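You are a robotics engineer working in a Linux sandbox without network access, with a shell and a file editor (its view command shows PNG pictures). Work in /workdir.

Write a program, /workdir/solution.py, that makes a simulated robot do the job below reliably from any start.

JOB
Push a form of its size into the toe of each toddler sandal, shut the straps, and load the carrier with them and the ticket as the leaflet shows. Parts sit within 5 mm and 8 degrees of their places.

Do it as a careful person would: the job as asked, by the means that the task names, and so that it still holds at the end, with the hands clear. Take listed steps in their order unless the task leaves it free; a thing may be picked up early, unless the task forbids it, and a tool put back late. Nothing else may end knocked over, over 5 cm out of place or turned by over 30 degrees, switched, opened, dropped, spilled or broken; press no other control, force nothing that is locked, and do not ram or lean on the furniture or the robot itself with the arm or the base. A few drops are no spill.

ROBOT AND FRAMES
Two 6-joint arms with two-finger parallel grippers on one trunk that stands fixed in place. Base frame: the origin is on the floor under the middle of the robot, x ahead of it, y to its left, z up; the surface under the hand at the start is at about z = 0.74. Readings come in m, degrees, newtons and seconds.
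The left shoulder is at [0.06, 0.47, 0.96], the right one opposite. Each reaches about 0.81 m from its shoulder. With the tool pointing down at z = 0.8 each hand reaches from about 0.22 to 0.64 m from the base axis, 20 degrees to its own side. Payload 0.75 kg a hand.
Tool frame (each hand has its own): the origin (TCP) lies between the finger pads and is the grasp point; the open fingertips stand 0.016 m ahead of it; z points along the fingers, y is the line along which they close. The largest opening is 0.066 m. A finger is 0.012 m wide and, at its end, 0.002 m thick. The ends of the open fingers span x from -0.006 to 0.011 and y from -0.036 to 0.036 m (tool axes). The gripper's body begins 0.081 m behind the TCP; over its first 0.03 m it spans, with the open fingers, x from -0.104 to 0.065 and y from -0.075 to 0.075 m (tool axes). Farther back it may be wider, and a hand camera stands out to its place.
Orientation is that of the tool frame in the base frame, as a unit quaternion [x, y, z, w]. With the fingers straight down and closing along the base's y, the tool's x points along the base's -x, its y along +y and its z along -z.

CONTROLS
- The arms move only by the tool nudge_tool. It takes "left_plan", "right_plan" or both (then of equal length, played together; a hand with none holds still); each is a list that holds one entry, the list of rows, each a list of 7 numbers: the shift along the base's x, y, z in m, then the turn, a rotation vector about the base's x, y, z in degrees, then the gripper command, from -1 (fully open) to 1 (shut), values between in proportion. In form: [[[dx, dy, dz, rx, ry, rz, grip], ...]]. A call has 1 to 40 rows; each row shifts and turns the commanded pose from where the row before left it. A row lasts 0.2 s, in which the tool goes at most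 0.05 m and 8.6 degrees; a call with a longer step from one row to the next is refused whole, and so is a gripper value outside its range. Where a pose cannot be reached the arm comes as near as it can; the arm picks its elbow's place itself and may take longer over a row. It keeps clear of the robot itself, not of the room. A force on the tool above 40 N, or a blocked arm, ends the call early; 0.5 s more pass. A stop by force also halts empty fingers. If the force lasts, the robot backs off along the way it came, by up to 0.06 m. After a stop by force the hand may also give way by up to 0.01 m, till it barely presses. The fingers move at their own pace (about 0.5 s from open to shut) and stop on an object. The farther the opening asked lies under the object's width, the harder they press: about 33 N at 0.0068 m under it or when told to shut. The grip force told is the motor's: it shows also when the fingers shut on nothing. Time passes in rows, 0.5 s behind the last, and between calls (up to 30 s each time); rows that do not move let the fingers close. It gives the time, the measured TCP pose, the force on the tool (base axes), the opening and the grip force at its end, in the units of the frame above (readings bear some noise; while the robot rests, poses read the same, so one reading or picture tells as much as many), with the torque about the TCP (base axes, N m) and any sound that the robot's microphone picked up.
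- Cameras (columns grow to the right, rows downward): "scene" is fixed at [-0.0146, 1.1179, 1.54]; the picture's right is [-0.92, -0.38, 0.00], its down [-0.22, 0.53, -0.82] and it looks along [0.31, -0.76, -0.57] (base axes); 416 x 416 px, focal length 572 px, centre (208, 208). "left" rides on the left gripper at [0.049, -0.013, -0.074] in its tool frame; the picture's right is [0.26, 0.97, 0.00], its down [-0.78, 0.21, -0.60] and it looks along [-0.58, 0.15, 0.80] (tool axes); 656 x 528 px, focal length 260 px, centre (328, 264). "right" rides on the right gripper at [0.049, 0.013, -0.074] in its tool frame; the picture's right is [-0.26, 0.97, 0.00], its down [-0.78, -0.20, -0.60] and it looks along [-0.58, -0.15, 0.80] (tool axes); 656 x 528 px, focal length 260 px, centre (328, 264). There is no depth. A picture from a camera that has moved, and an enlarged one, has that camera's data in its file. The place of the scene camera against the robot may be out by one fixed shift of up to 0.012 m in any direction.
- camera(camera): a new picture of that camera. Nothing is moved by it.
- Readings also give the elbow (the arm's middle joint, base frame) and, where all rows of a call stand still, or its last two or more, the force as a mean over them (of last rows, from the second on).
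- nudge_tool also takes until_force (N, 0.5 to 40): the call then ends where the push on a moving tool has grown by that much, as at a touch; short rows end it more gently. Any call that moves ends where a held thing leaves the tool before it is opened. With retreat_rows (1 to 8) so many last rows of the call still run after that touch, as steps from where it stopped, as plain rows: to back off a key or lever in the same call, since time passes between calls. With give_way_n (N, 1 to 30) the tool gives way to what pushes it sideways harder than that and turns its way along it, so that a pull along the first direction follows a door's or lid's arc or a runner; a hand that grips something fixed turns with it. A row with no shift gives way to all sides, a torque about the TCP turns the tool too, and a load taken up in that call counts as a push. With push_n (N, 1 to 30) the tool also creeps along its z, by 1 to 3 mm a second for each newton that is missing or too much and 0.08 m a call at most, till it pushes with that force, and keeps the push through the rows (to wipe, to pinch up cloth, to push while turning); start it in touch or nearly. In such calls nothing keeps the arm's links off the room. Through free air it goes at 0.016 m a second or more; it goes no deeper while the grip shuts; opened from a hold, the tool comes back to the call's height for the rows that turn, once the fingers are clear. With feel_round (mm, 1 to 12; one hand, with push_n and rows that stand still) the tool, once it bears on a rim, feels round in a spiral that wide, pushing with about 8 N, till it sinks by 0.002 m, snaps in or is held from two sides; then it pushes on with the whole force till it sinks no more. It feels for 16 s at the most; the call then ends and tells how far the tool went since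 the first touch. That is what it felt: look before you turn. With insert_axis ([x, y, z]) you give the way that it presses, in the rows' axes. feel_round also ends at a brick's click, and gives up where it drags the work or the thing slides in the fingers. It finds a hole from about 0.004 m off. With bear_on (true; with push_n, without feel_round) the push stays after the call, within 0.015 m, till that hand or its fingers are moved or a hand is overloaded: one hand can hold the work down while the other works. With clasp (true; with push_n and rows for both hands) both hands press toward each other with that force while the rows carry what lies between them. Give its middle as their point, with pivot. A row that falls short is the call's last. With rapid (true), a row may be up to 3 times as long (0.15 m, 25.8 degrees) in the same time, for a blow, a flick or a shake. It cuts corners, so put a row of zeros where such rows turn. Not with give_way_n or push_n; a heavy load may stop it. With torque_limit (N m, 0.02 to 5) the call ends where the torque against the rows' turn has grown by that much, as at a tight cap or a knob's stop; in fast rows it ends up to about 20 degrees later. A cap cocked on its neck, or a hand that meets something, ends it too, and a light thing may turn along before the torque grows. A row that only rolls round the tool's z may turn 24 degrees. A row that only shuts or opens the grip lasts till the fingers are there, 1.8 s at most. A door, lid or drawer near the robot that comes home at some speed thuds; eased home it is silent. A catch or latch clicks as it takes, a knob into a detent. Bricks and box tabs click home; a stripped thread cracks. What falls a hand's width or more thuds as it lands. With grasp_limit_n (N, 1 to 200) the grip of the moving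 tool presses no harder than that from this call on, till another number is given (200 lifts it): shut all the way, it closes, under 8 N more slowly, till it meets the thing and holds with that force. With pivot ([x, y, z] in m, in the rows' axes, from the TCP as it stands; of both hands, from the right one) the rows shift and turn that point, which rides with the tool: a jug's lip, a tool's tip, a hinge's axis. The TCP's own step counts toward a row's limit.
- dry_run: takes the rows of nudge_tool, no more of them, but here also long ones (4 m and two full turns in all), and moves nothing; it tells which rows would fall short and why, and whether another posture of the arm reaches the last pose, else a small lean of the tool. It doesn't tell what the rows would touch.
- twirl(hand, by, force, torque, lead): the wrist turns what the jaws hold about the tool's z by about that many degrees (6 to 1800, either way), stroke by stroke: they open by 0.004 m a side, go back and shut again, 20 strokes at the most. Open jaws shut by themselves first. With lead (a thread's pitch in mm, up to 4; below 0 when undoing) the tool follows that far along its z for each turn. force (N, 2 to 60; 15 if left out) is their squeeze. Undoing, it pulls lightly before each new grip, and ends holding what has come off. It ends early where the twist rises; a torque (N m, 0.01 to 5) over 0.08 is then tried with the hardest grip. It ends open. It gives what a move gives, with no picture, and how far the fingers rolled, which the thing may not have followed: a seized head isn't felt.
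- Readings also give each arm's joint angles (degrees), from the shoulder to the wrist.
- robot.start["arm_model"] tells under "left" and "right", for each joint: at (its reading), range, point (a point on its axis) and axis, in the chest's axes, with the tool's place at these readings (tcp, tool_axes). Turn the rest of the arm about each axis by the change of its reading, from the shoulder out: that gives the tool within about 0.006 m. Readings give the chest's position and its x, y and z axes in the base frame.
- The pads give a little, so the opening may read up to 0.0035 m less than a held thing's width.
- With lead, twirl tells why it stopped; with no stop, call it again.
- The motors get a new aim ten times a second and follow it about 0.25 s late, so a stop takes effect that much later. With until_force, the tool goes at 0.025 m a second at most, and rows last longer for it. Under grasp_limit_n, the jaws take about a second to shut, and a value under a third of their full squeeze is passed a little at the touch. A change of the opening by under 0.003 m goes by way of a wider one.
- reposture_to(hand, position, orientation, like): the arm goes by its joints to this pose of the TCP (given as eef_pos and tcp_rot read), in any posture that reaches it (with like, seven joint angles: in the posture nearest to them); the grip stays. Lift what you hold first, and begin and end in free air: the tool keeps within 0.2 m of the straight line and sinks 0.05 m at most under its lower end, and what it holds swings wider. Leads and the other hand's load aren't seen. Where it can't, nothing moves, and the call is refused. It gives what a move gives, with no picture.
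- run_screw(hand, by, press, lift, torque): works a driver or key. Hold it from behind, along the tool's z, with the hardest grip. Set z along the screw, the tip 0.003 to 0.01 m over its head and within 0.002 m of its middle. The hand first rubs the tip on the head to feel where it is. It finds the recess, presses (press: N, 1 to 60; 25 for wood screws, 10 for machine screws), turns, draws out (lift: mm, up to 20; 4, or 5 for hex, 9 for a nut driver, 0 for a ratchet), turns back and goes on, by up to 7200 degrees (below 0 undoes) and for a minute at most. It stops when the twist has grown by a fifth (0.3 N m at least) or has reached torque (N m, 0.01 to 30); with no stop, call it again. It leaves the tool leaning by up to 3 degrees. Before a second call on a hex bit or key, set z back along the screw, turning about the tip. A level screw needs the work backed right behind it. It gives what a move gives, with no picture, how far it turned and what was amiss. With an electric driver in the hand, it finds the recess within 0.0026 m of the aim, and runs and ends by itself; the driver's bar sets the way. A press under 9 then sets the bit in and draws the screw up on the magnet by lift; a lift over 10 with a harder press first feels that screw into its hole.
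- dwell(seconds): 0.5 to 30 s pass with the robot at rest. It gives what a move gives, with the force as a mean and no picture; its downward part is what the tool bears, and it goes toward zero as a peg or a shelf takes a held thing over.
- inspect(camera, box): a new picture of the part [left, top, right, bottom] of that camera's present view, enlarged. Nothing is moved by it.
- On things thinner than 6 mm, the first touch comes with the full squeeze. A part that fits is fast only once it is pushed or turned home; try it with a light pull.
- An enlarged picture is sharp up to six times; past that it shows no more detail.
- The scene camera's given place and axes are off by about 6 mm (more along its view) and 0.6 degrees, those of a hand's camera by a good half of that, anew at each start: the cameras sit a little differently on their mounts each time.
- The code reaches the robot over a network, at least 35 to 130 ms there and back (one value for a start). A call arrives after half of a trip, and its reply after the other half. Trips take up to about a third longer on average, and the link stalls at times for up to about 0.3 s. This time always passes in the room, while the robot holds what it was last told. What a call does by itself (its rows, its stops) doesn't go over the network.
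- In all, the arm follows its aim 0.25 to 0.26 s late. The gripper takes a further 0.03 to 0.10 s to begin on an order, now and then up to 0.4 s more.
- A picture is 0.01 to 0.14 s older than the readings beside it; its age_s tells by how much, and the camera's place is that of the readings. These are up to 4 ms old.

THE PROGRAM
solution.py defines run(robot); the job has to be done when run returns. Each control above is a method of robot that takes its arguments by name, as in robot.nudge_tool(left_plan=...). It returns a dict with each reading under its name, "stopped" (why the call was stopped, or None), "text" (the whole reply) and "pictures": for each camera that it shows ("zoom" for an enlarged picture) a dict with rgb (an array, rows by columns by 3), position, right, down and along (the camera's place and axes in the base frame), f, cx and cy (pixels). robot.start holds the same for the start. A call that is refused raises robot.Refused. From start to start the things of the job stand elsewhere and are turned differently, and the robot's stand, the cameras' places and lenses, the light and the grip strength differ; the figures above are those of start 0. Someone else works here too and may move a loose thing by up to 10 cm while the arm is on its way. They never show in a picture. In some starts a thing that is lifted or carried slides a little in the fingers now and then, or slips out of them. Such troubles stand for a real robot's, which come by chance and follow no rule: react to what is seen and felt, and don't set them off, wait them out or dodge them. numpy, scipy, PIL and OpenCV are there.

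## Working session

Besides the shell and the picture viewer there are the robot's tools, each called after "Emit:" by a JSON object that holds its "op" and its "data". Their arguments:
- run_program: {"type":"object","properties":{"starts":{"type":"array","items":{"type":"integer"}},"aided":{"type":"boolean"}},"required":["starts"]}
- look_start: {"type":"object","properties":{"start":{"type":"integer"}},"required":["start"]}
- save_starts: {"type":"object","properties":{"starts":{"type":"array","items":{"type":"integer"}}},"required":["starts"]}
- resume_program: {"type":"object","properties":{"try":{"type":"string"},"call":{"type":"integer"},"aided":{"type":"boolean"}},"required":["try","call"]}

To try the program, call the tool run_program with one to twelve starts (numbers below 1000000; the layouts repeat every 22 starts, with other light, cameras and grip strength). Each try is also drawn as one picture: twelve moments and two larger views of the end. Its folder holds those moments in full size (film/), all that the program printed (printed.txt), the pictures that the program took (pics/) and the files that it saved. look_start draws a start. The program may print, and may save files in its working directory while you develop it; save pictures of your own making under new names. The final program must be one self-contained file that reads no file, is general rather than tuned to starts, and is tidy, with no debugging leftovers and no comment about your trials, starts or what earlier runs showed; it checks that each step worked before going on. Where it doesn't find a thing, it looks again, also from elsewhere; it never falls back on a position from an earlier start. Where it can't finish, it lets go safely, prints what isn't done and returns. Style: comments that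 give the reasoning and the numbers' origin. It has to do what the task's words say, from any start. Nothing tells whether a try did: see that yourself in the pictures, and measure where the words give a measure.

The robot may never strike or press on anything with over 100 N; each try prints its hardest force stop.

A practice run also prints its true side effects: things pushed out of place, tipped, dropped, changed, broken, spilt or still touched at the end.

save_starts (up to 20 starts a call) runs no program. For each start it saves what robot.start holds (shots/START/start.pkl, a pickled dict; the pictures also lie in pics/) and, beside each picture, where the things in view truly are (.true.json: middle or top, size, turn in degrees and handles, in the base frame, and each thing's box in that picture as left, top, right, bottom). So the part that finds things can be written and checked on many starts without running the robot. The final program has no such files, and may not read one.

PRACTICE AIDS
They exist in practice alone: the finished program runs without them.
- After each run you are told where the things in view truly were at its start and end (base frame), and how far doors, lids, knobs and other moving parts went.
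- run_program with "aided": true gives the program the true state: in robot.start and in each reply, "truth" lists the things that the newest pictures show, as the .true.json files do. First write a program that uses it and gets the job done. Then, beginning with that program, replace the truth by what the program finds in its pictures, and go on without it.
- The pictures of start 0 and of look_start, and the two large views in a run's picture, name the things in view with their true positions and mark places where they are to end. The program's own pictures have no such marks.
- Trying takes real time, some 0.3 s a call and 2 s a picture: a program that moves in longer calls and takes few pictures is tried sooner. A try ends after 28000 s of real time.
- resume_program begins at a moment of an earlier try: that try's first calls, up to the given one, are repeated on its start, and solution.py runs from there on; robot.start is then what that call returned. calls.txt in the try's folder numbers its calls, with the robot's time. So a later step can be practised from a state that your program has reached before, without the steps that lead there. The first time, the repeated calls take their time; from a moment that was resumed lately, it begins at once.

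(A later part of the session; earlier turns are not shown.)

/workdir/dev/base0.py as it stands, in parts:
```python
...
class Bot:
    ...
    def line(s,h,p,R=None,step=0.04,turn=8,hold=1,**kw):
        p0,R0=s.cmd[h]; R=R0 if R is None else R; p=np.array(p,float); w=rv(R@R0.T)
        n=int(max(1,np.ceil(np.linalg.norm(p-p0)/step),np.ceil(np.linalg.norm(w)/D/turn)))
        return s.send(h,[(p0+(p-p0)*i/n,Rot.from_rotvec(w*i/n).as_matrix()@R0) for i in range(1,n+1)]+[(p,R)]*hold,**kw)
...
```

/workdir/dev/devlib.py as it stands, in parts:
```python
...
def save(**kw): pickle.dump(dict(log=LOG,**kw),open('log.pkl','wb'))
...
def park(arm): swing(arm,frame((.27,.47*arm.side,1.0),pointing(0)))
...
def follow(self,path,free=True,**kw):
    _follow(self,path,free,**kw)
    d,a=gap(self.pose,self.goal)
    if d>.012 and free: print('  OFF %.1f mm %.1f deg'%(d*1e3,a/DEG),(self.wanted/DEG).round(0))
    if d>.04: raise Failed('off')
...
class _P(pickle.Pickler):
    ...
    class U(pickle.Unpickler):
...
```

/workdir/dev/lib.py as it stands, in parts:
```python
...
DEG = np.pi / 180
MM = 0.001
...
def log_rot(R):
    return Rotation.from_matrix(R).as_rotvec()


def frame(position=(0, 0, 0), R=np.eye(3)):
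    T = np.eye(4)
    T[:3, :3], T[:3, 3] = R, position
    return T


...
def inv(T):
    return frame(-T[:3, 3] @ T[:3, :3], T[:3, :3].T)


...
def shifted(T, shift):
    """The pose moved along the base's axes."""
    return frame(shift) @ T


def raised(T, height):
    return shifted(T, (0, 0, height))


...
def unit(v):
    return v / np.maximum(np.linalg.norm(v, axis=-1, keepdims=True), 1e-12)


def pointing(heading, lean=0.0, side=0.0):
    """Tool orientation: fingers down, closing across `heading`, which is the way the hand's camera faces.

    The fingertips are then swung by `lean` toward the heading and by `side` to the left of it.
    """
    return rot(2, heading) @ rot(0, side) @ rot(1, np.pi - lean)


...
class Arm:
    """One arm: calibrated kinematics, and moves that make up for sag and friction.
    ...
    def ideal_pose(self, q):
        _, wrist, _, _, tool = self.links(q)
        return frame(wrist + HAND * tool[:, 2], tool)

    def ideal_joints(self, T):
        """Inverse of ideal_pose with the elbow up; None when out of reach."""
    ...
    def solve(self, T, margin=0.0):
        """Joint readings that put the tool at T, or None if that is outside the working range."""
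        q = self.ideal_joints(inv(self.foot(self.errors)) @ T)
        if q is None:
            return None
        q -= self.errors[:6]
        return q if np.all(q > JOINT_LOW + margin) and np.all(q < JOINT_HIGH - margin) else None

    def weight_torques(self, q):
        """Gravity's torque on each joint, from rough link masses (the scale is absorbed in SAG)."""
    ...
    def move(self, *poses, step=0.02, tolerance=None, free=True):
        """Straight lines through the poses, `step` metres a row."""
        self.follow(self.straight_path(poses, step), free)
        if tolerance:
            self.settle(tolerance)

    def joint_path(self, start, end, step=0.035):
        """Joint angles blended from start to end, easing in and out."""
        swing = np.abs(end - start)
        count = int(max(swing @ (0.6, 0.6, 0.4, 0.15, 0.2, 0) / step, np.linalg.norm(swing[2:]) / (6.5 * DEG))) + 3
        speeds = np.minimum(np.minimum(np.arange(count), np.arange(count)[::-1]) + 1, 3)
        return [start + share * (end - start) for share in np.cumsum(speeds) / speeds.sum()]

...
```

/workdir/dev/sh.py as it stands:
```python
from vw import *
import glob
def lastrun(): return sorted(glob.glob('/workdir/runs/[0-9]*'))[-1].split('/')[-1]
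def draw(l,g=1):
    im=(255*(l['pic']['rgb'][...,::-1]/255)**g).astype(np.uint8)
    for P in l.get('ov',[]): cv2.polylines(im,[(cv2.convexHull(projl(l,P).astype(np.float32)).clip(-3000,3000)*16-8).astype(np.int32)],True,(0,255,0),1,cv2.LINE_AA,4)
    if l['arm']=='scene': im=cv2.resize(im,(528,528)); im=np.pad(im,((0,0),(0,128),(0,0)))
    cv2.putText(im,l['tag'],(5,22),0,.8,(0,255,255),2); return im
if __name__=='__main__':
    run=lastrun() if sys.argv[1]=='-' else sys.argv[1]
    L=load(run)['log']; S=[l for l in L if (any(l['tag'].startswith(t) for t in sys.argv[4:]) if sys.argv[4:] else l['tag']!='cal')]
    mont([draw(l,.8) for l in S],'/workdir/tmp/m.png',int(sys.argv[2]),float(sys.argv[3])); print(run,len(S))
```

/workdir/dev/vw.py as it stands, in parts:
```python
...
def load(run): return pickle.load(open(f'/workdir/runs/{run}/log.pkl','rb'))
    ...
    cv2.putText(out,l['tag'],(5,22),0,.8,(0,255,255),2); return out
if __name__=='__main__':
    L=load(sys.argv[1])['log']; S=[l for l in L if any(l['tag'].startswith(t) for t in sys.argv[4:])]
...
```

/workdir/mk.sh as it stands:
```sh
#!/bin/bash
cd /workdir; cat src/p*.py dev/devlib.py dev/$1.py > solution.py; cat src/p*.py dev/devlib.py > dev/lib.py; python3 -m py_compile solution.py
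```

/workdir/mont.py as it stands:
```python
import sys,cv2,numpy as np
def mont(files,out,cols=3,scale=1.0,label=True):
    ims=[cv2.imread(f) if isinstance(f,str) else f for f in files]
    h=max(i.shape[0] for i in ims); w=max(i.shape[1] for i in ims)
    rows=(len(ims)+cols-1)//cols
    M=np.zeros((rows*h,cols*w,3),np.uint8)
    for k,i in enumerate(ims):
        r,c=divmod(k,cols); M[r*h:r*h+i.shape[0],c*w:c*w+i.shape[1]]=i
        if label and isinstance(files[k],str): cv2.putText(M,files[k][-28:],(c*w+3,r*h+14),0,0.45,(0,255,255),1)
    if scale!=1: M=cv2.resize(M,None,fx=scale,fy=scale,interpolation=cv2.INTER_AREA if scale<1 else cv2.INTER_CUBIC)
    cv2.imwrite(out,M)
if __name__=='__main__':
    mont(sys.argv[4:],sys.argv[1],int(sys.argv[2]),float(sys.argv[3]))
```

Emit:
{"op": "run_program", "data": {"starts": [8]}}

```text
start 8: the program ran to its end; ended at 137 s after 85 calls; force stops 0; side effects: none; picture: runs/015_start8/film.png
truly, at the start (base frame, m): sandal carrier middle [0.529, 0.026, 0.754], turned -88.0 degrees; pink left toddler sandal middle [0.36, -0.358, 0.77], turned -102.0 degrees; large toe form middle [0.312, 0.182, 0.757], turned -159.0 degrees; pink right toddler sandal middle [0.604, 0.385, 0.77], turned 19.0 degrees; large toe form middle [0.344, -0.052, 0.757], turned 15.0 degrees; yellow left toddler sandal middle [0.529, -0.352, 0.767], turned 17.0 degrees; small toe form middle [0.311, 0.048, 0.756], turned 176.0 degrees; yellow right toddler sandal middle [0.408, 0.395, 0.767], turned -174.0 degrees; small toe form middle [0.359, -0.205, 0.756], turned 21.0 degrees; lot ticket middle [0.689, -0.251, 0.785], turned -125.0 degrees; pink left toddler sandal strap middle [0.362, -0.424, 0.797], turned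 to 95.1 degrees (shut 0.0, open 125.0); yellow left toddler sandal strap middle [0.58, -0.322, 0.791], turned to 95.0 degrees (shut 0.0, open 125.0); yellow right toddler sandal strap middle [0.465, 0.387, 0.79], turned to 95.1 degrees (shut 0.0, open 125.0)
truly, at the end (base frame, m): sandal carrier middle [0.529, 0.026, 0.754], turned -88.0 degrees; pink left toddler sandal middle [0.36, -0.358, 0.77], turned -102.0 degrees; large toe form middle [0.312, 0.182, 0.757], turned -159.0 degrees; pink right toddler sandal middle [0.604, 0.385, 0.77], turned 19.0 degrees; large toe form middle [0.344, -0.052, 0.757], turned 15.0 degrees; yellow left toddler sandal middle [0.506, -0.034, 0.775], turned -86.0 degrees; small toe form middle [0.311, 0.048, 0.756], turned 176.0 degrees; yellow right toddler sandal middle [0.408, 0.395, 0.767], turned -174.0 degrees; small toe form middle [0.548, -0.03, 0.775], turned -91.0 degrees; lot ticket middle [0.689, -0.251, 0.785], turned -125.0 degrees; yellow left toddler sandal strap middle [0.524, -0.091, 0.798], turned to 97.6 degrees (shut 0.0, open 125.0); pink right toddler sandal strap middle [0.539, 0.378, 0.796], turned to 95.1 degrees (shut 0.0, open 125.0); yellow right toddler sandal strap middle [0.465, 0.387, 0.79], turned to 95.1 degrees (shut 0.0, open 125.0); ticket stand middle [0.689, -0.251, 0.752], turned -125.0 degrees; leaflet middle [0.802, 0.081, 0.873], turned -93.0 degrees; pink left toddler sandal strap middle [0.362, -0.424, 0.797], turned to 95.1 degrees (shut 0.0, open 125.0)
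truly, parts that move: pink left toddler sandal strap turns from 0 (shut) to 125 (open) degrees: 95.1 at the start, 95.1 to 95.1 on the way, 95.1 at the end; yellow left toddler sandal strap turns from 0 (shut) to 125 (open) degrees: 95 at the start, 95 to 97.6 on the way, 97.6 at the end; yellow right toddler sandal strap turns from 0 (shut) to 125 (open) degrees: 95.1 at the start, 95.1 to 95.1 on the way, 95.1 at the end; pink right toddler sandal strap turns from 0 (shut) to 125 (open) degrees: 95.1 at the start, 95.1 to 95.1 on the way, 95.1 at the end
-0.1  1.5] [-0.1  0.  -0.1] F [-2.6, -2.4, 5.8] op 0.0046 32.1 []
after rel (0.4 1.3 2.2 | y0.7 p-0.8 r0.1) abs (509.5 -31.2 749.2 | y2.2 p-0.8 r0.1) 0.39 0.472
(-19.6 -57.0 9.4 | y0.7 p-0.8 r0.1)
CHECKPOINT 29 seated
at r t86 [ 0.3606 -0.2115  0.7588] err [ 0.2  0.3 -0. ] [ 0.2 -0.  -0.1] F [-6.5, -5.0, 7.3] op 0.0606 0.1 []
fopen rel (-0.7 0.9 -1.1 | y2.5 p-0.7 r-1.5) abs (357.0 -205.3 738.9 | y113.5 p-0.7 r-1.5) 0.35 0.16
shut r t89 [ 0.3623 -0.2105  0.7586] err [ 1.9  1.3 -0.2] [-0.  -0.1 -0.2] F [-5.4, -4.7, 6.5] op 0.0462 7.4 []
fshut rel (0.3 -1.8 -0.9 | y1.2 p-1.9 r-3.3) abs (359.2 -203.4 739.1 | y112.2 p-1.9 r-3.3) 0.31 0.142
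up r t92 [ 0.3631 -0.213   0.879 ] err [ 2.6 -1.2  0.2] [-0.1 -0.8 -0.4] F [-0.1, 0.4, -7.8] op 0.0462 8.6 []
fup rel (1.6 0.0 -0.3 | y0.4 p1.4 r-1.0) abs (359.4 -203.6 859.3 | y112.4 p-0.2 r-4.8) 0.35 0.138
f38 rel (-1.6 -0.5 -0.7 | y0.5 p1.0 r-1.6) abs (490.6 -34.9 793.6 | y3.8 p0.6 r-6.2) 0.28 0.138
CHECKPOINT 53 form over
in r t109 [ 0.4853 -0.0303  0.803 ] err [1.6 2.9 4. ] [ 0.5 -0.3  0.2] F [-9.8, -12.7, 2.8] op 0.0462 8.3 []
in r t111 [ 0.4934 -0.0294  0.7951] err [2.6 3.6 6. ] [ 0.7 -0.7 -0.1] F [-10.2, -13.2, 4.9] op 0.0462 8.3 []
in r t112 [ 0.5021 -0.0298  0.7854] err [3.2 3.  5.4] [ 0.8 -0.7  0.1] F [-10.0, -12.3, 5.5] op 0.0462 8.3 []
in r t114 [ 0.5038 -0.031   0.7826] err [2.3 1.7 5.6] [ 0.1 -0.3 -0.3] F [-11.5, -13.7, 4.5] op 0.0462 7.8 []
rel r t116 [ 0.5037 -0.0311  0.7821] err [2.2 1.6 5.1] [-0.  -0.3 -0.2] F [-8.1, -10.3, 4.0] op 0.0539 0.0 []
CHECKPOINT 67 form in
push-30 r t126 [ 0.4736 -0.0328  0.7987] err [-0.7  0.6  0.2] [-0.1 -0.2  0.3] F [-11.1, -14.0, 4.3] op 0.0001 26.4 []
push-20 r t128 [ 0.4832 -0.0331  0.7985] err [-0.1  0.1  0.1] [-0.3 -0.2  0.2] F [-10.7, -13.7, 2.4] op 0.0001 25.6 []
push-12 r t129 [ 0.4891 -0.0319  0.7979] err [-1.3  1.1 -0.5] [-0.2 -0.2  0.2] F [-10.9, -13.8, 2.6] op 0.0001 25.8 []
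push-8 r t130 [ 0.4934 -0.0323  0.799 ] err [-0.6  0.6  0.6] [-0.3 -0.2  0. ] F [-11.2, -14.5, 2.6] op 0.0001 25.7 []
push-4 r t131 [ 0.4973 -0.0316  0.7994] err [-0.2  1.2  0.9] [ 0.1 -0.2 -0.1] F [-11.3, -14.2, 3.0] op 0.0001 25.8 []
push0 r t132 [ 0.5002 -0.0314  0.7986] err [-0.9  1.3  0.2] [-0.1  0.2 -0. ] F [-7.6, -9.2, 2.9] op 0.0001 25.9 []
push4 r t133 [ 0.5041 -0.0302  0.7995] err [-0.6  2.4  1.1] [0.1 0.1 0. ] F [-13.6, -15.4, 3.5] op 0.0001 25.5 []
push8 r t134 [ 0.5055 -0.0279  0.8002] err [-2.8  4.7  1.8] [-0.   0.1  0.3] F [-9.7, -8.4, 4.0] op 0.0001 26.0 []
CHECKPOINT 85 pushed
```

```bash
cd /workdir/dev && python3 sh.py - 4 .7 f38 f22 f12 f3 f0 in rel out push
```

```text
015_start8 16
```

View /workdir/tmp/m.png

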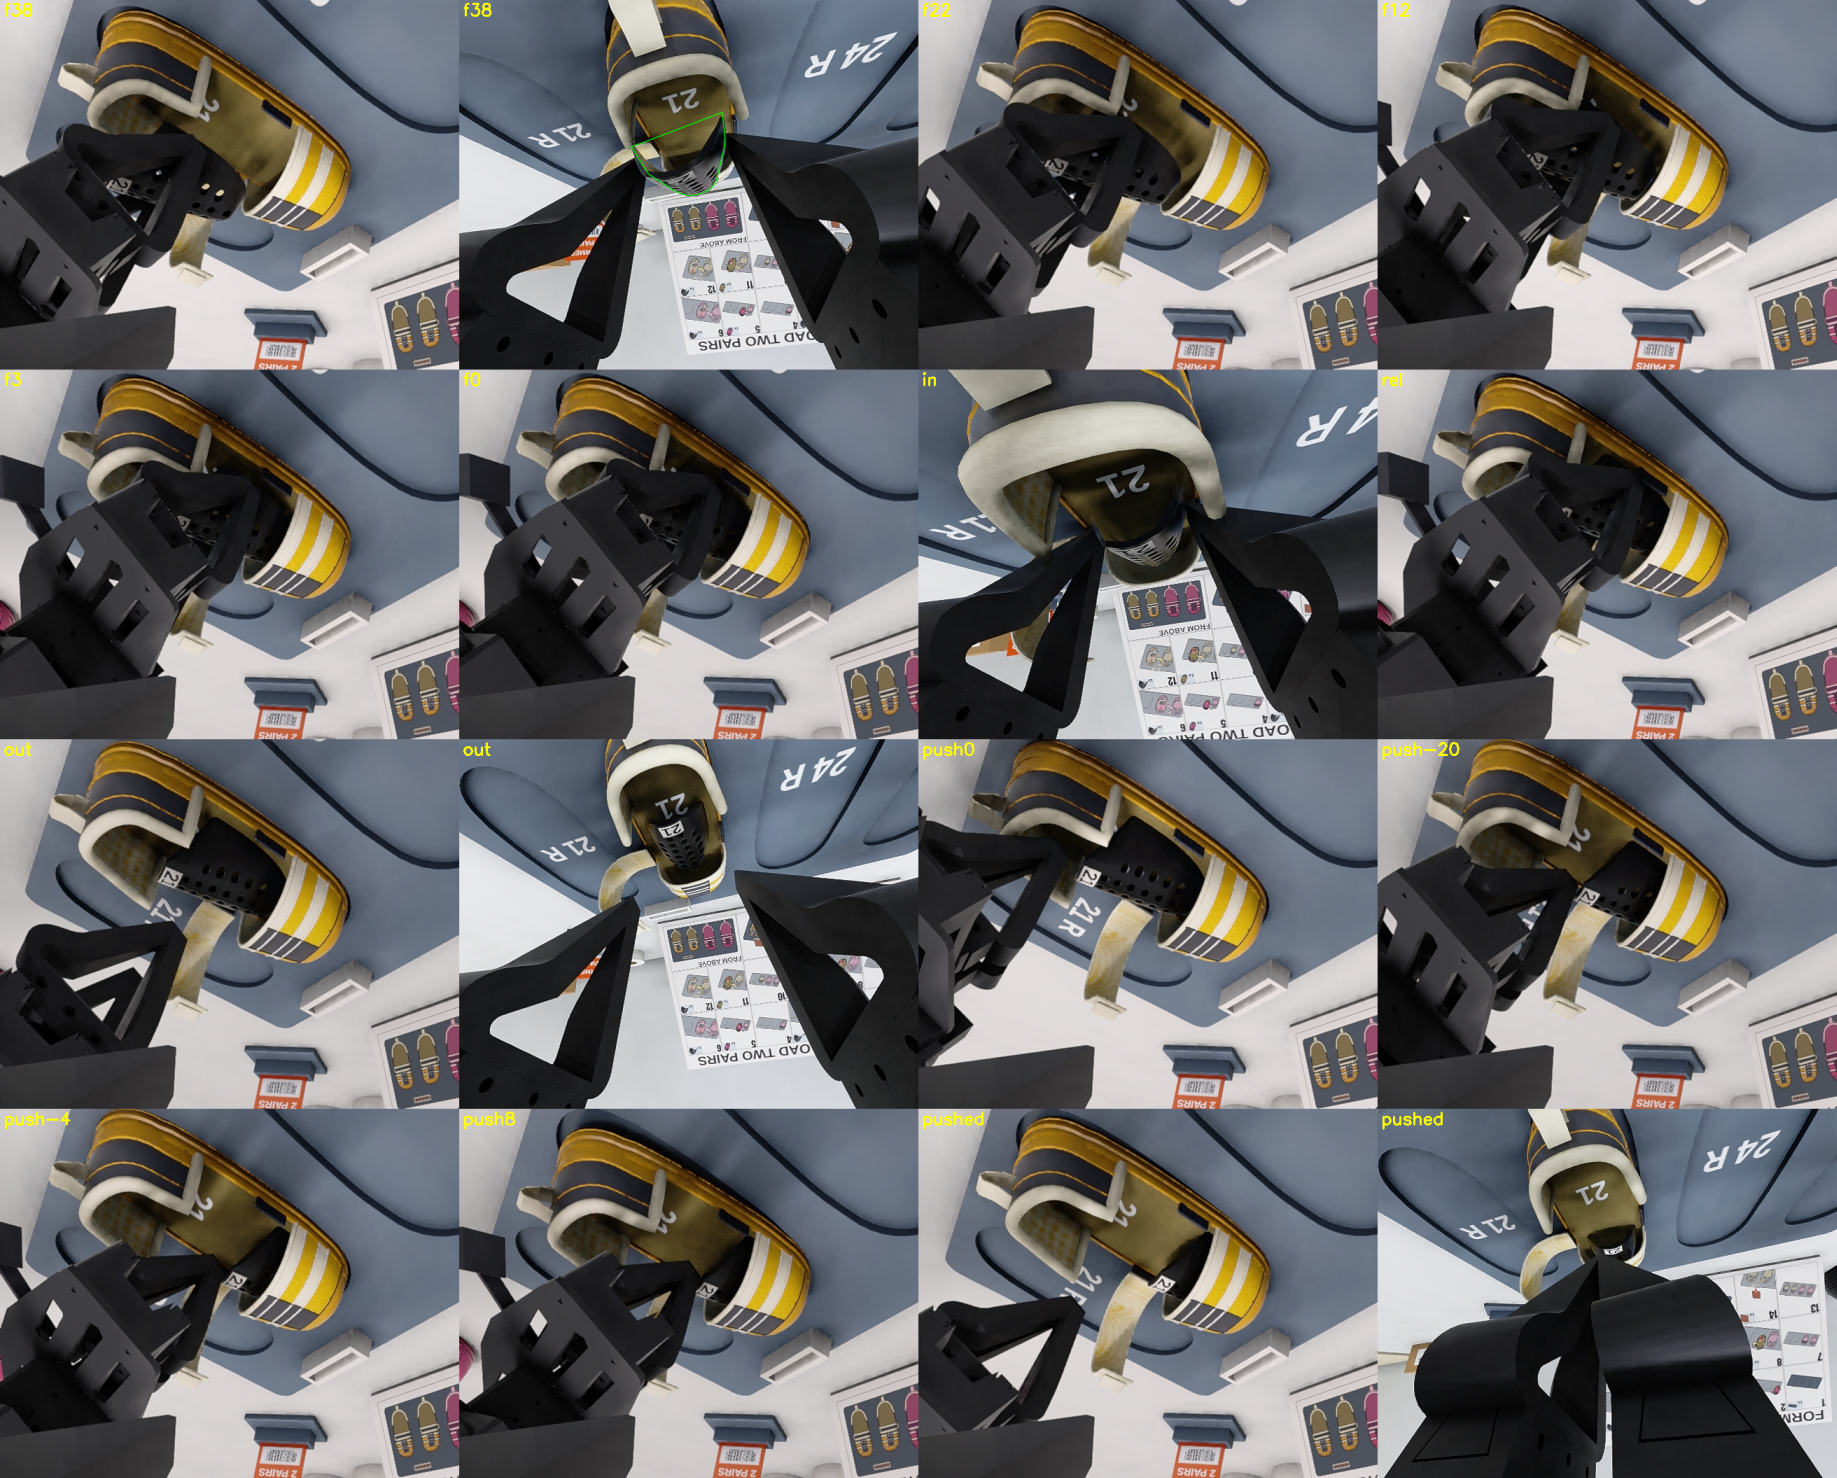

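```bash
cd /workdir && cat > dev/e8.py <<'E'
def run(robot):
  D=[]
  _send=Arm.send
  def send(self,commands,**o):
    q0=self.joints.copy(); t0=self.reply['time']; _send(self,commands,**o)
    D.append(dict(arm=self.name,q0=q0,t0=t0,t=self.reply['time'],cmd=np.array([self.ideal_joints(T) for T in commands]),q=self.joints.copy(),wanted=self.wanted.copy(),slack=self.slack.copy(),load=self.weight_torques(self.joints),F=self.reply[self.name+'_force'],M=self.reply[self.name+'_ft_torque']))
  Arm.send=send
  try:
    arms=[Arm(robot,'left'),Arm(robot,'right')]
    rng=np.random.default_rng(int(robot.start['left_eef_pos'][0]*1e4))
    park(arms[1])
    for A in arms:
        s=A.side; n=0
        while n<8:
            T=frame((rng.uniform(.3,.58),s*rng.uniform(-.05,.45),.93),pointing(rng.uniform(-2,2),rng.uniform(0,35)*DEG))
            if A.solve(T,8*DEG) is None or A.solve(raised(T,-.06),8*DEG) is None: continue
            n+=1
            A.follow(A.joint_path(A.wanted,A.solve(T)),free=False)
            for k in range(8):
                d=unit(rng.normal(size=3))*rng.choice([.004,.012,.03]); G=shifted(A.goal,d)
                if not .87<G[2,3]<.98 or A.solve(G) is None: continue
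                A.move(G,step=rng.choice([.004,.008,.02]),free=False)
                if rng.random()<.15: A.send([A.command]*8)
        A.move(raised(A.goal,.04),free=False); A.follow(A.joint_path(A.wanted,A.solve(frame((.27,.47*A.side,1.0),pointing(0)))),free=False)
  finally: save(D=D)
E
./mk.sh e8
```

```text
(no output)
```

Emit:
{"op": "run_program", "data": {"starts": [8,1]}}

```text
start 8: the program ran to its end; ended at 348 s after 174 calls; force stops 0; side effects: none; picture: runs/016_start8/film.png
truly, at the start (base frame, m): sandal carrier middle [0.529, 0.026, 0.754], turned -88.0 degrees; pink left toddler sandal middle [0.36, -0.358, 0.77], turned -102.0 degrees; large toe form middle [0.312, 0.182, 0.757], turned -159.0 degrees; pink right toddler sandal middle [0.604, 0.385, 0.77], turned 19.0 degrees; large toe form middle [0.344, -0.052, 0.757], turned 15.0 degrees; yellow left toddler sandal middle [0.529, -0.352, 0.767], turned 17.0 degrees; small toe form middle [0.311, 0.048, 0.756], turned 176.0 degrees; yellow right toddler sandal middle [0.408, 0.395, 0.767], turned -174.0 degrees; small toe form middle [0.359, -0.205, 0.756], turned 21.0 degrees; lot ticket middle [0.689, -0.251, 0.785], turned -125.0 degrees; pink left toddler sandal strap middle [0.362, -0.424, 0.797], turned to 95.1 degrees (shut 0.0, open 125.0); yellow left toddler sandal strap middle [0.58, -0.322, 0.791], turned to 95.0 degrees (shut 0.0, open 125.0); yellow right toddler sandal strap middle [0.465, 0.387, 0.79], turned to 95.1 degrees (shut 0.0, open 125.0)
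truly, at the end (base frame, m): sandal carrier middle [0.529, 0.026, 0.754], turned -88.0 degrees; pink left toddler sandal middle [0.36, -0.358, 0.77], turned -102.0 degrees; large toe form middle [0.312, 0.182, 0.757], turned -159.0 degrees; pink right toddler sandal middle [0.604, 0.385, 0.77], turned 19.0 degrees; large toe form middle [0.344, -0.052, 0.757], turned 15.0 degrees; yellow left toddler sandal middle [0.529, -0.352, 0.767], turned 17.0 degrees; small toe form middle [0.311, 0.048, 0.756], turned 176.0 degrees; yellow right toddler sandal middle [0.408, 0.395, 0.767], turned -174.0 degrees; small toe form middle [0.359, -0.205, 0.756], turned 21.0 degrees; lot ticket middle [0.689, -0.251, 0.785], turned -125.0 degrees; pink left toddler sandal strap middle [0.362, -0.424, 0.797], turned to 95.1 degrees (shut 0.0, open 125.0); yellow right toddler sandal strap middle [0.465, 0.387, 0.79], turned to 95.1 degrees (shut 0.0, open 125.0); pink right toddler sandal strap middle [0.539, 0.378, 0.796], turned to 95.1 degrees (shut 0.0, open 125.0); yellow left toddler sandal strap middle [0.58, -0.322, 0.791], turned to 95.0 degrees (shut 0.0, open 125.0)
truly, parts that move: pink left toddler sandal strap turns from 0 (shut) to 125 (open) degrees: 95.1 at the start, 95.1 to 95.1 on the way, 95.1 at the end; yellow left toddler sandal strap turns from 0 (shut) to 125 (open) degrees: 95 at the start, 95 to 95 on the way, 95 at the end; yellow right toddler sandal strap turns from 0 (shut) to 125 (open) degrees: 95.1 at the start, 95.1 to 95.1 on the way, 95.1 at the end; pink right toddler sandal strap turns from 0 (shut) to 125 (open) degrees: 95.1 at the start, 95.1 to 95.1 on the way, 95.1 at the end

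start 1: the program ran to its end; ended at 340 s after 174 calls; force stops 0; side effects: none; picture: runs/016_start1/film.png
truly, at the start (base frame, m): sandal carrier middle [0.585, 0.023, 0.754], turned -87.0 degrees; pink left toddler sandal middle [0.402, -0.355, 0.77], turned 178.0 degrees; large toe form middle [0.403, 0.188, 0.757], turned -93.0 degrees; pink right toddler sandal middle [0.556, 0.408, 0.77], turned 1.0 degrees; large toe form middle [0.385, -0.057, 0.757], turned 81.0 degrees; yellow left toddler sandal middle [0.63, -0.315, 0.767], turned -8.0 degrees; small toe form middle [0.345, 0.065, 0.756], turned -115.0 degrees; yellow right toddler sandal middle [0.363, 0.376, 0.767], turned -111.0 degrees; small toe form middle [0.4, -0.165, 0.756], turned 86.0 degrees; lot ticket middle [0.737, -0.292, 0.785], turned -85.0 degrees; pink left toddler sandal strap middle [0.338, -0.368, 0.797], turned to 95.1 degrees (shut 0.0, open 125.0); yellow right toddler sandal strap middle [0.396, 0.424, 0.79], turned to 95.1 degrees (shut 0.0, open 125.0); pink right toddler sandal strap middle [0.493, 0.422, 0.796], turned to 95.1 degrees (shut 0.0, open 125.0)
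truly, at the end (base frame, m): sandal carrier middle [0.585, 0.023, 0.754], turned -87.0 degrees; pink left toddler sandal middle [0.402, -0.355, 0.77], turned 178.0 degrees; large toe form middle [0.403, 0.188, 0.757], turned -93.0 degrees; pink right toddler sandal middle [0.556, 0.408, 0.77], turned 1.0 degrees; large toe form middle [0.385, -0.057, 0.757], turned 81.0 degrees; yellow left toddler sandal middle [0.63, -0.315, 0.767], turned -8.0 degrees; small toe form middle [0.345, 0.065, 0.756], turned -115.0 degrees; yellow right toddler sandal middle [0.363, 0.376, 0.767], turned -111.0 degrees; small toe form middle [0.4, -0.165, 0.756], turned 86.0 degrees; lot ticket middle [0.737, -0.292, 0.785], turned -85.0 degrees; pink left toddler sandal strap middle [0.338, -0.368, 0.797], turned to 95.1 degrees (shut 0.0, open 125.0); yellow right toddler sandal strap middle [0.396, 0.424, 0.79], turned to 95.1 degrees (shut 0.0, open 125.0); pink right toddler sandal strap middle [0.493, 0.422, 0.796], turned to 95.1 degrees (shut 0.0, open 125.0)
truly, parts that move: pink left toddler sandal strap turns from 0 (shut) to 125 (open) degrees: 95.1 at the start, 95.1 to 95.1 on the way, 95.1 at the end; yellow right toddler sandal strap turns from 0 (shut) to 125 (open) degrees: 95.1 at the start, 95.1 to 95.1 on the way, 95.1 at the end; pink right toddler sandal strap turns from 0 (shut) to 125 (open) degrees: 95.1 at the start, 95.1 to 95.1 on the way, 95.1 at the end; yellow left toddler sandal strap turns from 0 (shut) to 125 (open) degrees: 95 at the start, 95 to 95 on the way, 95 at the end
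```

```bash
cd /workdir/dev && cat > fr3.py <<'E'
from vw import *
def plot(panels,out='/workdir/tmp/m.png',cols=6,W=300,H=260):
    ims=[]
    for title,sets in panels:
        im=np.full((H,W,3),255,np.uint8); X=np.concatenate([s[0] for s in sets]); Y=np.concatenate([s[1] for s in sets])
        x0,x1,y0,y1=X.min()-1e-6,X.max()+1e-6,Y.min()-1e-6,Y.max()+1e-6
        f=lambda x,y:(int(30+(x-x0)/(x1-x0)*(W-40)),int(H-20-(y-y0)/(y1-y0)*(H-45)))
        if y0<0<y1: cv2.line(im,f(x0,0),f(x1,0),(200,200,200))
        if x0<0<x1: cv2.line(im,f(0,y0),f(0,y1),(200,200,200))
        for x,y,c in sets:
            for a,b in zip(x,y): cv2.circle(im,f(a,b),2,c,-1)
        for t,p in [(title,(35,12)),('%.2f'%y1,(0,28)),('%.2f'%y0,(0,H-20)),('%.2f'%x0,(25,H-5)),('%.2f'%x1,(W-45,H-5))]: cv2.putText(im,t,p,0,.4,(0,0,0))
        ims.append(im)
    mont(ims,out,cols)
if __name__=='__main__':
  P=[]
  for run in '016_start8','016_start1':
    D=load(run)['D']
    for arm in 'left','right':
        E=[d for d in D if d['arm']==arm]
        lag=np.array([d['cmd'][-1]-d['q'] for d in E])/DEG; dq=np.array([d['q']-d['q0'] for d in E])/DEG; ld=np.array([d['load'] for d in E]); sl=np.array([d['slack'] for d in E])
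        for j in range(6):
            x=ld[:,j] if j in(1,2,3,4) else np.clip(dq[:,j],-5,5)
            big=np.abs(dq[:,j])>6; up=(dq[:,j]>.15)&~big; dn=(dq[:,j]<-.15)&~big; st=np.abs(dq[:,j])<=.15
            P.append((f'{run} {arm} j{j}',[(x[m],lag[m,j],c) for m,c in((up,(0,0,255)),(dn,(255,0,0)),(st,(150,150,150)),(big&(dq[:,j]>0),(0,160,255)),(big&(dq[:,j]<0),(200,200,0)))]))
  plot(P)
E
python3 fr3.py
```

```text
(no output)
```

View /workdir/tmp/m.png

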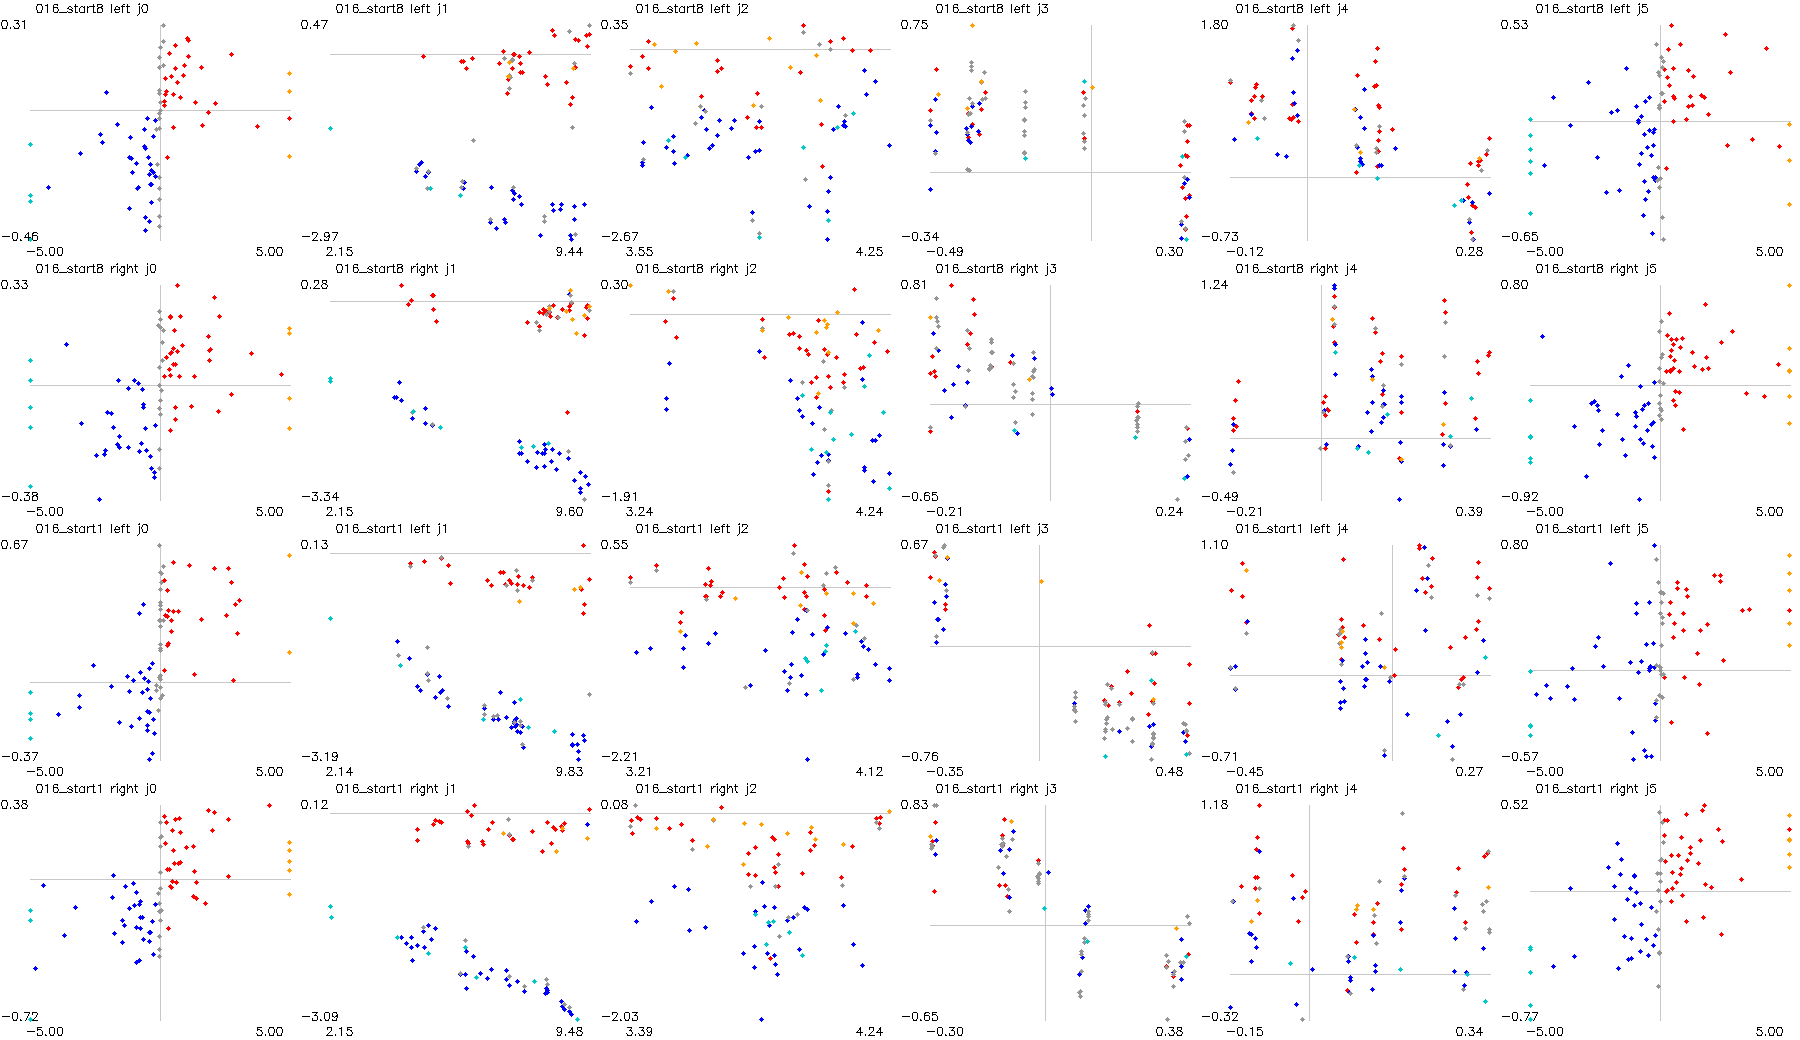

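```bash
cd /workdir/dev && cat > fr4.py <<'E'
from fr3 import *
class Rb: pass
def mkarm(name,st=8):
    r=Rb(); r.start=pickle.load(open(f'/workdir/shots/{st%22}/start.pkl','rb')); return Arm(r,name)
def jac(A,q):
    T=A.ideal_pose(q); J=np.zeros((6,6))
    for j in range(6):
        e=np.zeros(6); e[j]=1e-5; U=A.ideal_pose(q+e); J[:3,j]=(U[:3,3]-T[:3,3])/1e-5; J[3:,j]=log_rot(U[:3,:3]@T[:3,:3].T)/1e-5
    return J
if __name__=='__main__':
  P=[]
  for run,st in ('016_start8',8),('016_start1',1):
    D=load(run)['D']
    for arm in 'left','right':
        A=mkarm(arm,st); E=[d for d in D if d['arm']==arm]
        lag=np.array([d['cmd'][-1]-d['q'] for d in E])/DEG; dq=np.array([d['q']-d['q0'] for d in E])/DEG; ld=np.array([d['load'] for d in E])
        tau=np.array([jac(A,d['q']).T@np.r_[d['F'],d['M']] for d in E])
        err=np.array([np.r_[(A.ideal_pose(d['q'])[:3,3]-A.ideal_pose(d['wanted'])[:3,3])*1e3,log_rot(A.ideal_pose(d['q'])[:3,:3]@A.ideal_pose(d['wanted'])[:3,:3].T)/DEG] for d in E])
        if arm=='left':
          for j in range(6):
            up=dq[:,j]>.15; dn=dq[:,j]<-.15; st_=~up&~dn
            P.append((f'{run} {arm} j{j} tau vs lag',[(lag[m,j],tau[m,j],c) for m,c in((up,(0,0,255)),(dn,(255,0,0)),(st_,(150,150,150)))]))
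          for j in range(6): P.append((f'err {j}',[(np.arange(len(err)),err[:,j],(0,0,0))]))
        print(err.std(0),[round(np.corrcoef(err[1:,j],err[:-1,j])[0,1],2) for j in range(6)])
  plot(P)
E
python3 fr4.py
```

```text
[0.8105 0.6918 1.115  0.1685 0.253  0.1137] [np.float64(0.26), np.float64(0.42), np.float64(0.2), np.float64(0.43), np.float64(0.63), np.float64(0.4)]
[0.8805 0.9129 1.0843 0.1433 0.2438 0.1667] [np.float64(0.07), np.float64(0.37), np.float64(0.27), np.float64(0.37), np.float64(0.58), np.float64(0.17)]
[0.7515 0.8181 1.0641 0.2038 0.3045 0.1695] [np.float64(0.3), np.float64(0.46), np.float64(0.19), np.float64(0.48), np.float64(0.58), np.float64(0.36)]
[1.1003 1.3997 1.662  0.2771 0.3484 0.2364] [np.float64(0.13), np.float64(-0.02), np.float64(0.12), np.float64(0.42), np.float64(0.48), np.float64(0.24)]
```

View /workdir/tmp/m.png

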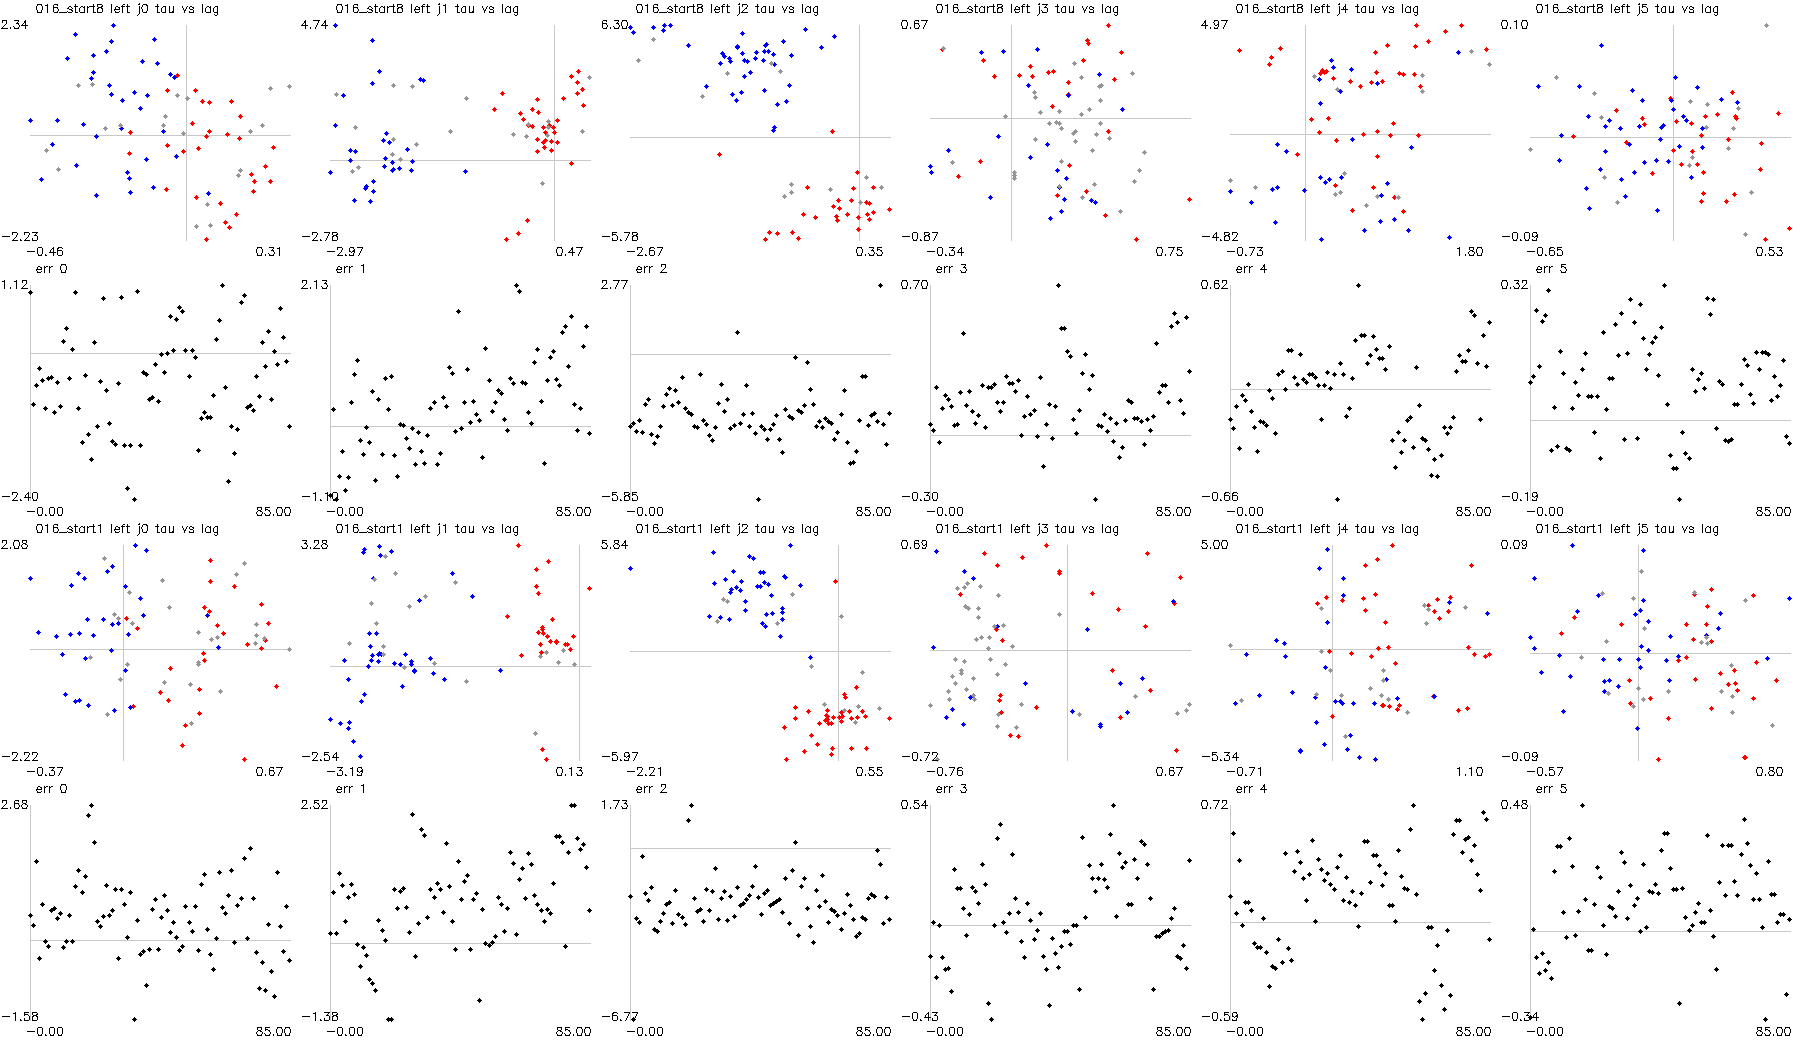

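```bash
cd /workdir/dev && cat > fr5.py <<'E'
from fr4 import *
np.set_printoptions(precision=3,suppress=True,linewidth=200)
P=[]
for run,st in ('016_start8',8),('016_start1',1):
    D=load(run)['D']
    for arm in 'left','right':
        A=mkarm(arm,st); E=[d for d in D if d['arm']==arm][1:]
        X=[];Y=[];W=[];Js=[];ex=[]
        for d in E:
            J=jac(A,d['q']); Ji=np.linalg.inv(J); s=d['slack']; ld=d['load']
            dq=(d['q']-d['q0'])/DEG
            X.append(np.c_[Ji*np.r_[[MM/DEG]*3,[1]*3],np.diag(ld)[:,1:5],np.diag(s),np.diag(s*np.abs(ld))[:,1:3],np.eye(6)[:,1:5]]); Y.append((d['q']-d['wanted'])/DEG); Js.append(J)
            W.append((np.abs(s)>.9)&(np.abs(dq)>.1)|True); 
            c=d['cmd']; ex.append(np.c_[dq,(c[-2]-c[max(len(c)-3,0)])/DEG,s,np.full(6,len(c))])
        X,Y,Js,ex=map(np.array,(X,Y,Js,ex)); sig=np.array([.1,.1,.15,.15,.2,.15])
        pri=np.r_[[3]*3,[.3]*3,[.02,.05,.3,.3],[.1]*6,[.02,.02],[.1]*4]
        f=least_squares(lambda x:np.r_[((X@x-Y)/sig).ravel(),x/pri],np.zeros(len(pri)),loss='soft_l1'); x=f.x
        r=Y-X@x; c=np.einsum('nij,nj->ni',Js,r*DEG)
        print(run,arm,'off',x[:6],'sag',x[6:10],'stick',x[10:16],x[16:18],'const',x[18:]); print('   res',r.std(0),'cart',c.std(0)[:3]*1e3)
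        if arm=='right':
          for j in range(6): P.append((f'res{j} vs dq',[(np.arcsinh(ex[:,j,0]*2),r[:,j],(0,0,0))]))
          for j in range(6): P.append((f'res{j} vs last step',[(np.arcsinh(ex[:,j,1]*3),r[:,j],(0,0,0))]))
plot(P)
E
python3 fr5.py
```

```text
016_start8 left off [-2.488  0.345 -2.148  0.083  0.233  0.097] sag [-0.027 -0.081  0.015  1.463] stick [-0.009  0.005 -0.001 -0.013  0.001  0.058] [-0.002  0.001] const [ 0.391  0.03  -0.084 -0.281]
   res [0.138 0.22  0.369 0.164 0.302 0.231] cart [1.167 0.866 1.131]
016_start8 right off [-1.202 -0.841 -0.648  0.017  0.119 -0.03 ] sag [-0.009 -0.015  0.584 -0.745] stick [ 0.091  0.039  0.003 -0.068 -0.046  0.102] [0.002 0.   ] const [ 0.184 -0.098 -0.095 -0.046]
   res [0.117 0.17  0.317 0.154 0.325 0.241] cart [0.794 0.787 0.903]
016_start1 left off [-0.736  0.571 -1.413 -0.083  0.353  0.248] sag [ 0.018 -0.018  0.187 -0.202] stick [-0.055  0.02   0.059 -0.046 -0.016 -0.062] [0.006 0.005] const [ 0.027  0.002 -0.201 -0.197]
   res [0.147 0.175 0.275 0.192 0.328 0.26 ] cart [0.771 0.733 0.885]
016_start1 right off [-0.501 -1.559 -0.732 -0.13   0.086  0.036] sag [-0.024 -0.003  0.82  -0.683] stick [ 0.178  0.207 -0.008 -0.142 -0.141  0.181] [-0.004 -0.002] const [ 0.242 -0.018  0.033 -0.101]
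   res [0.134 0.157 0.23  0.192 0.22  0.226] cart [0.656 0.831 0.703]
```

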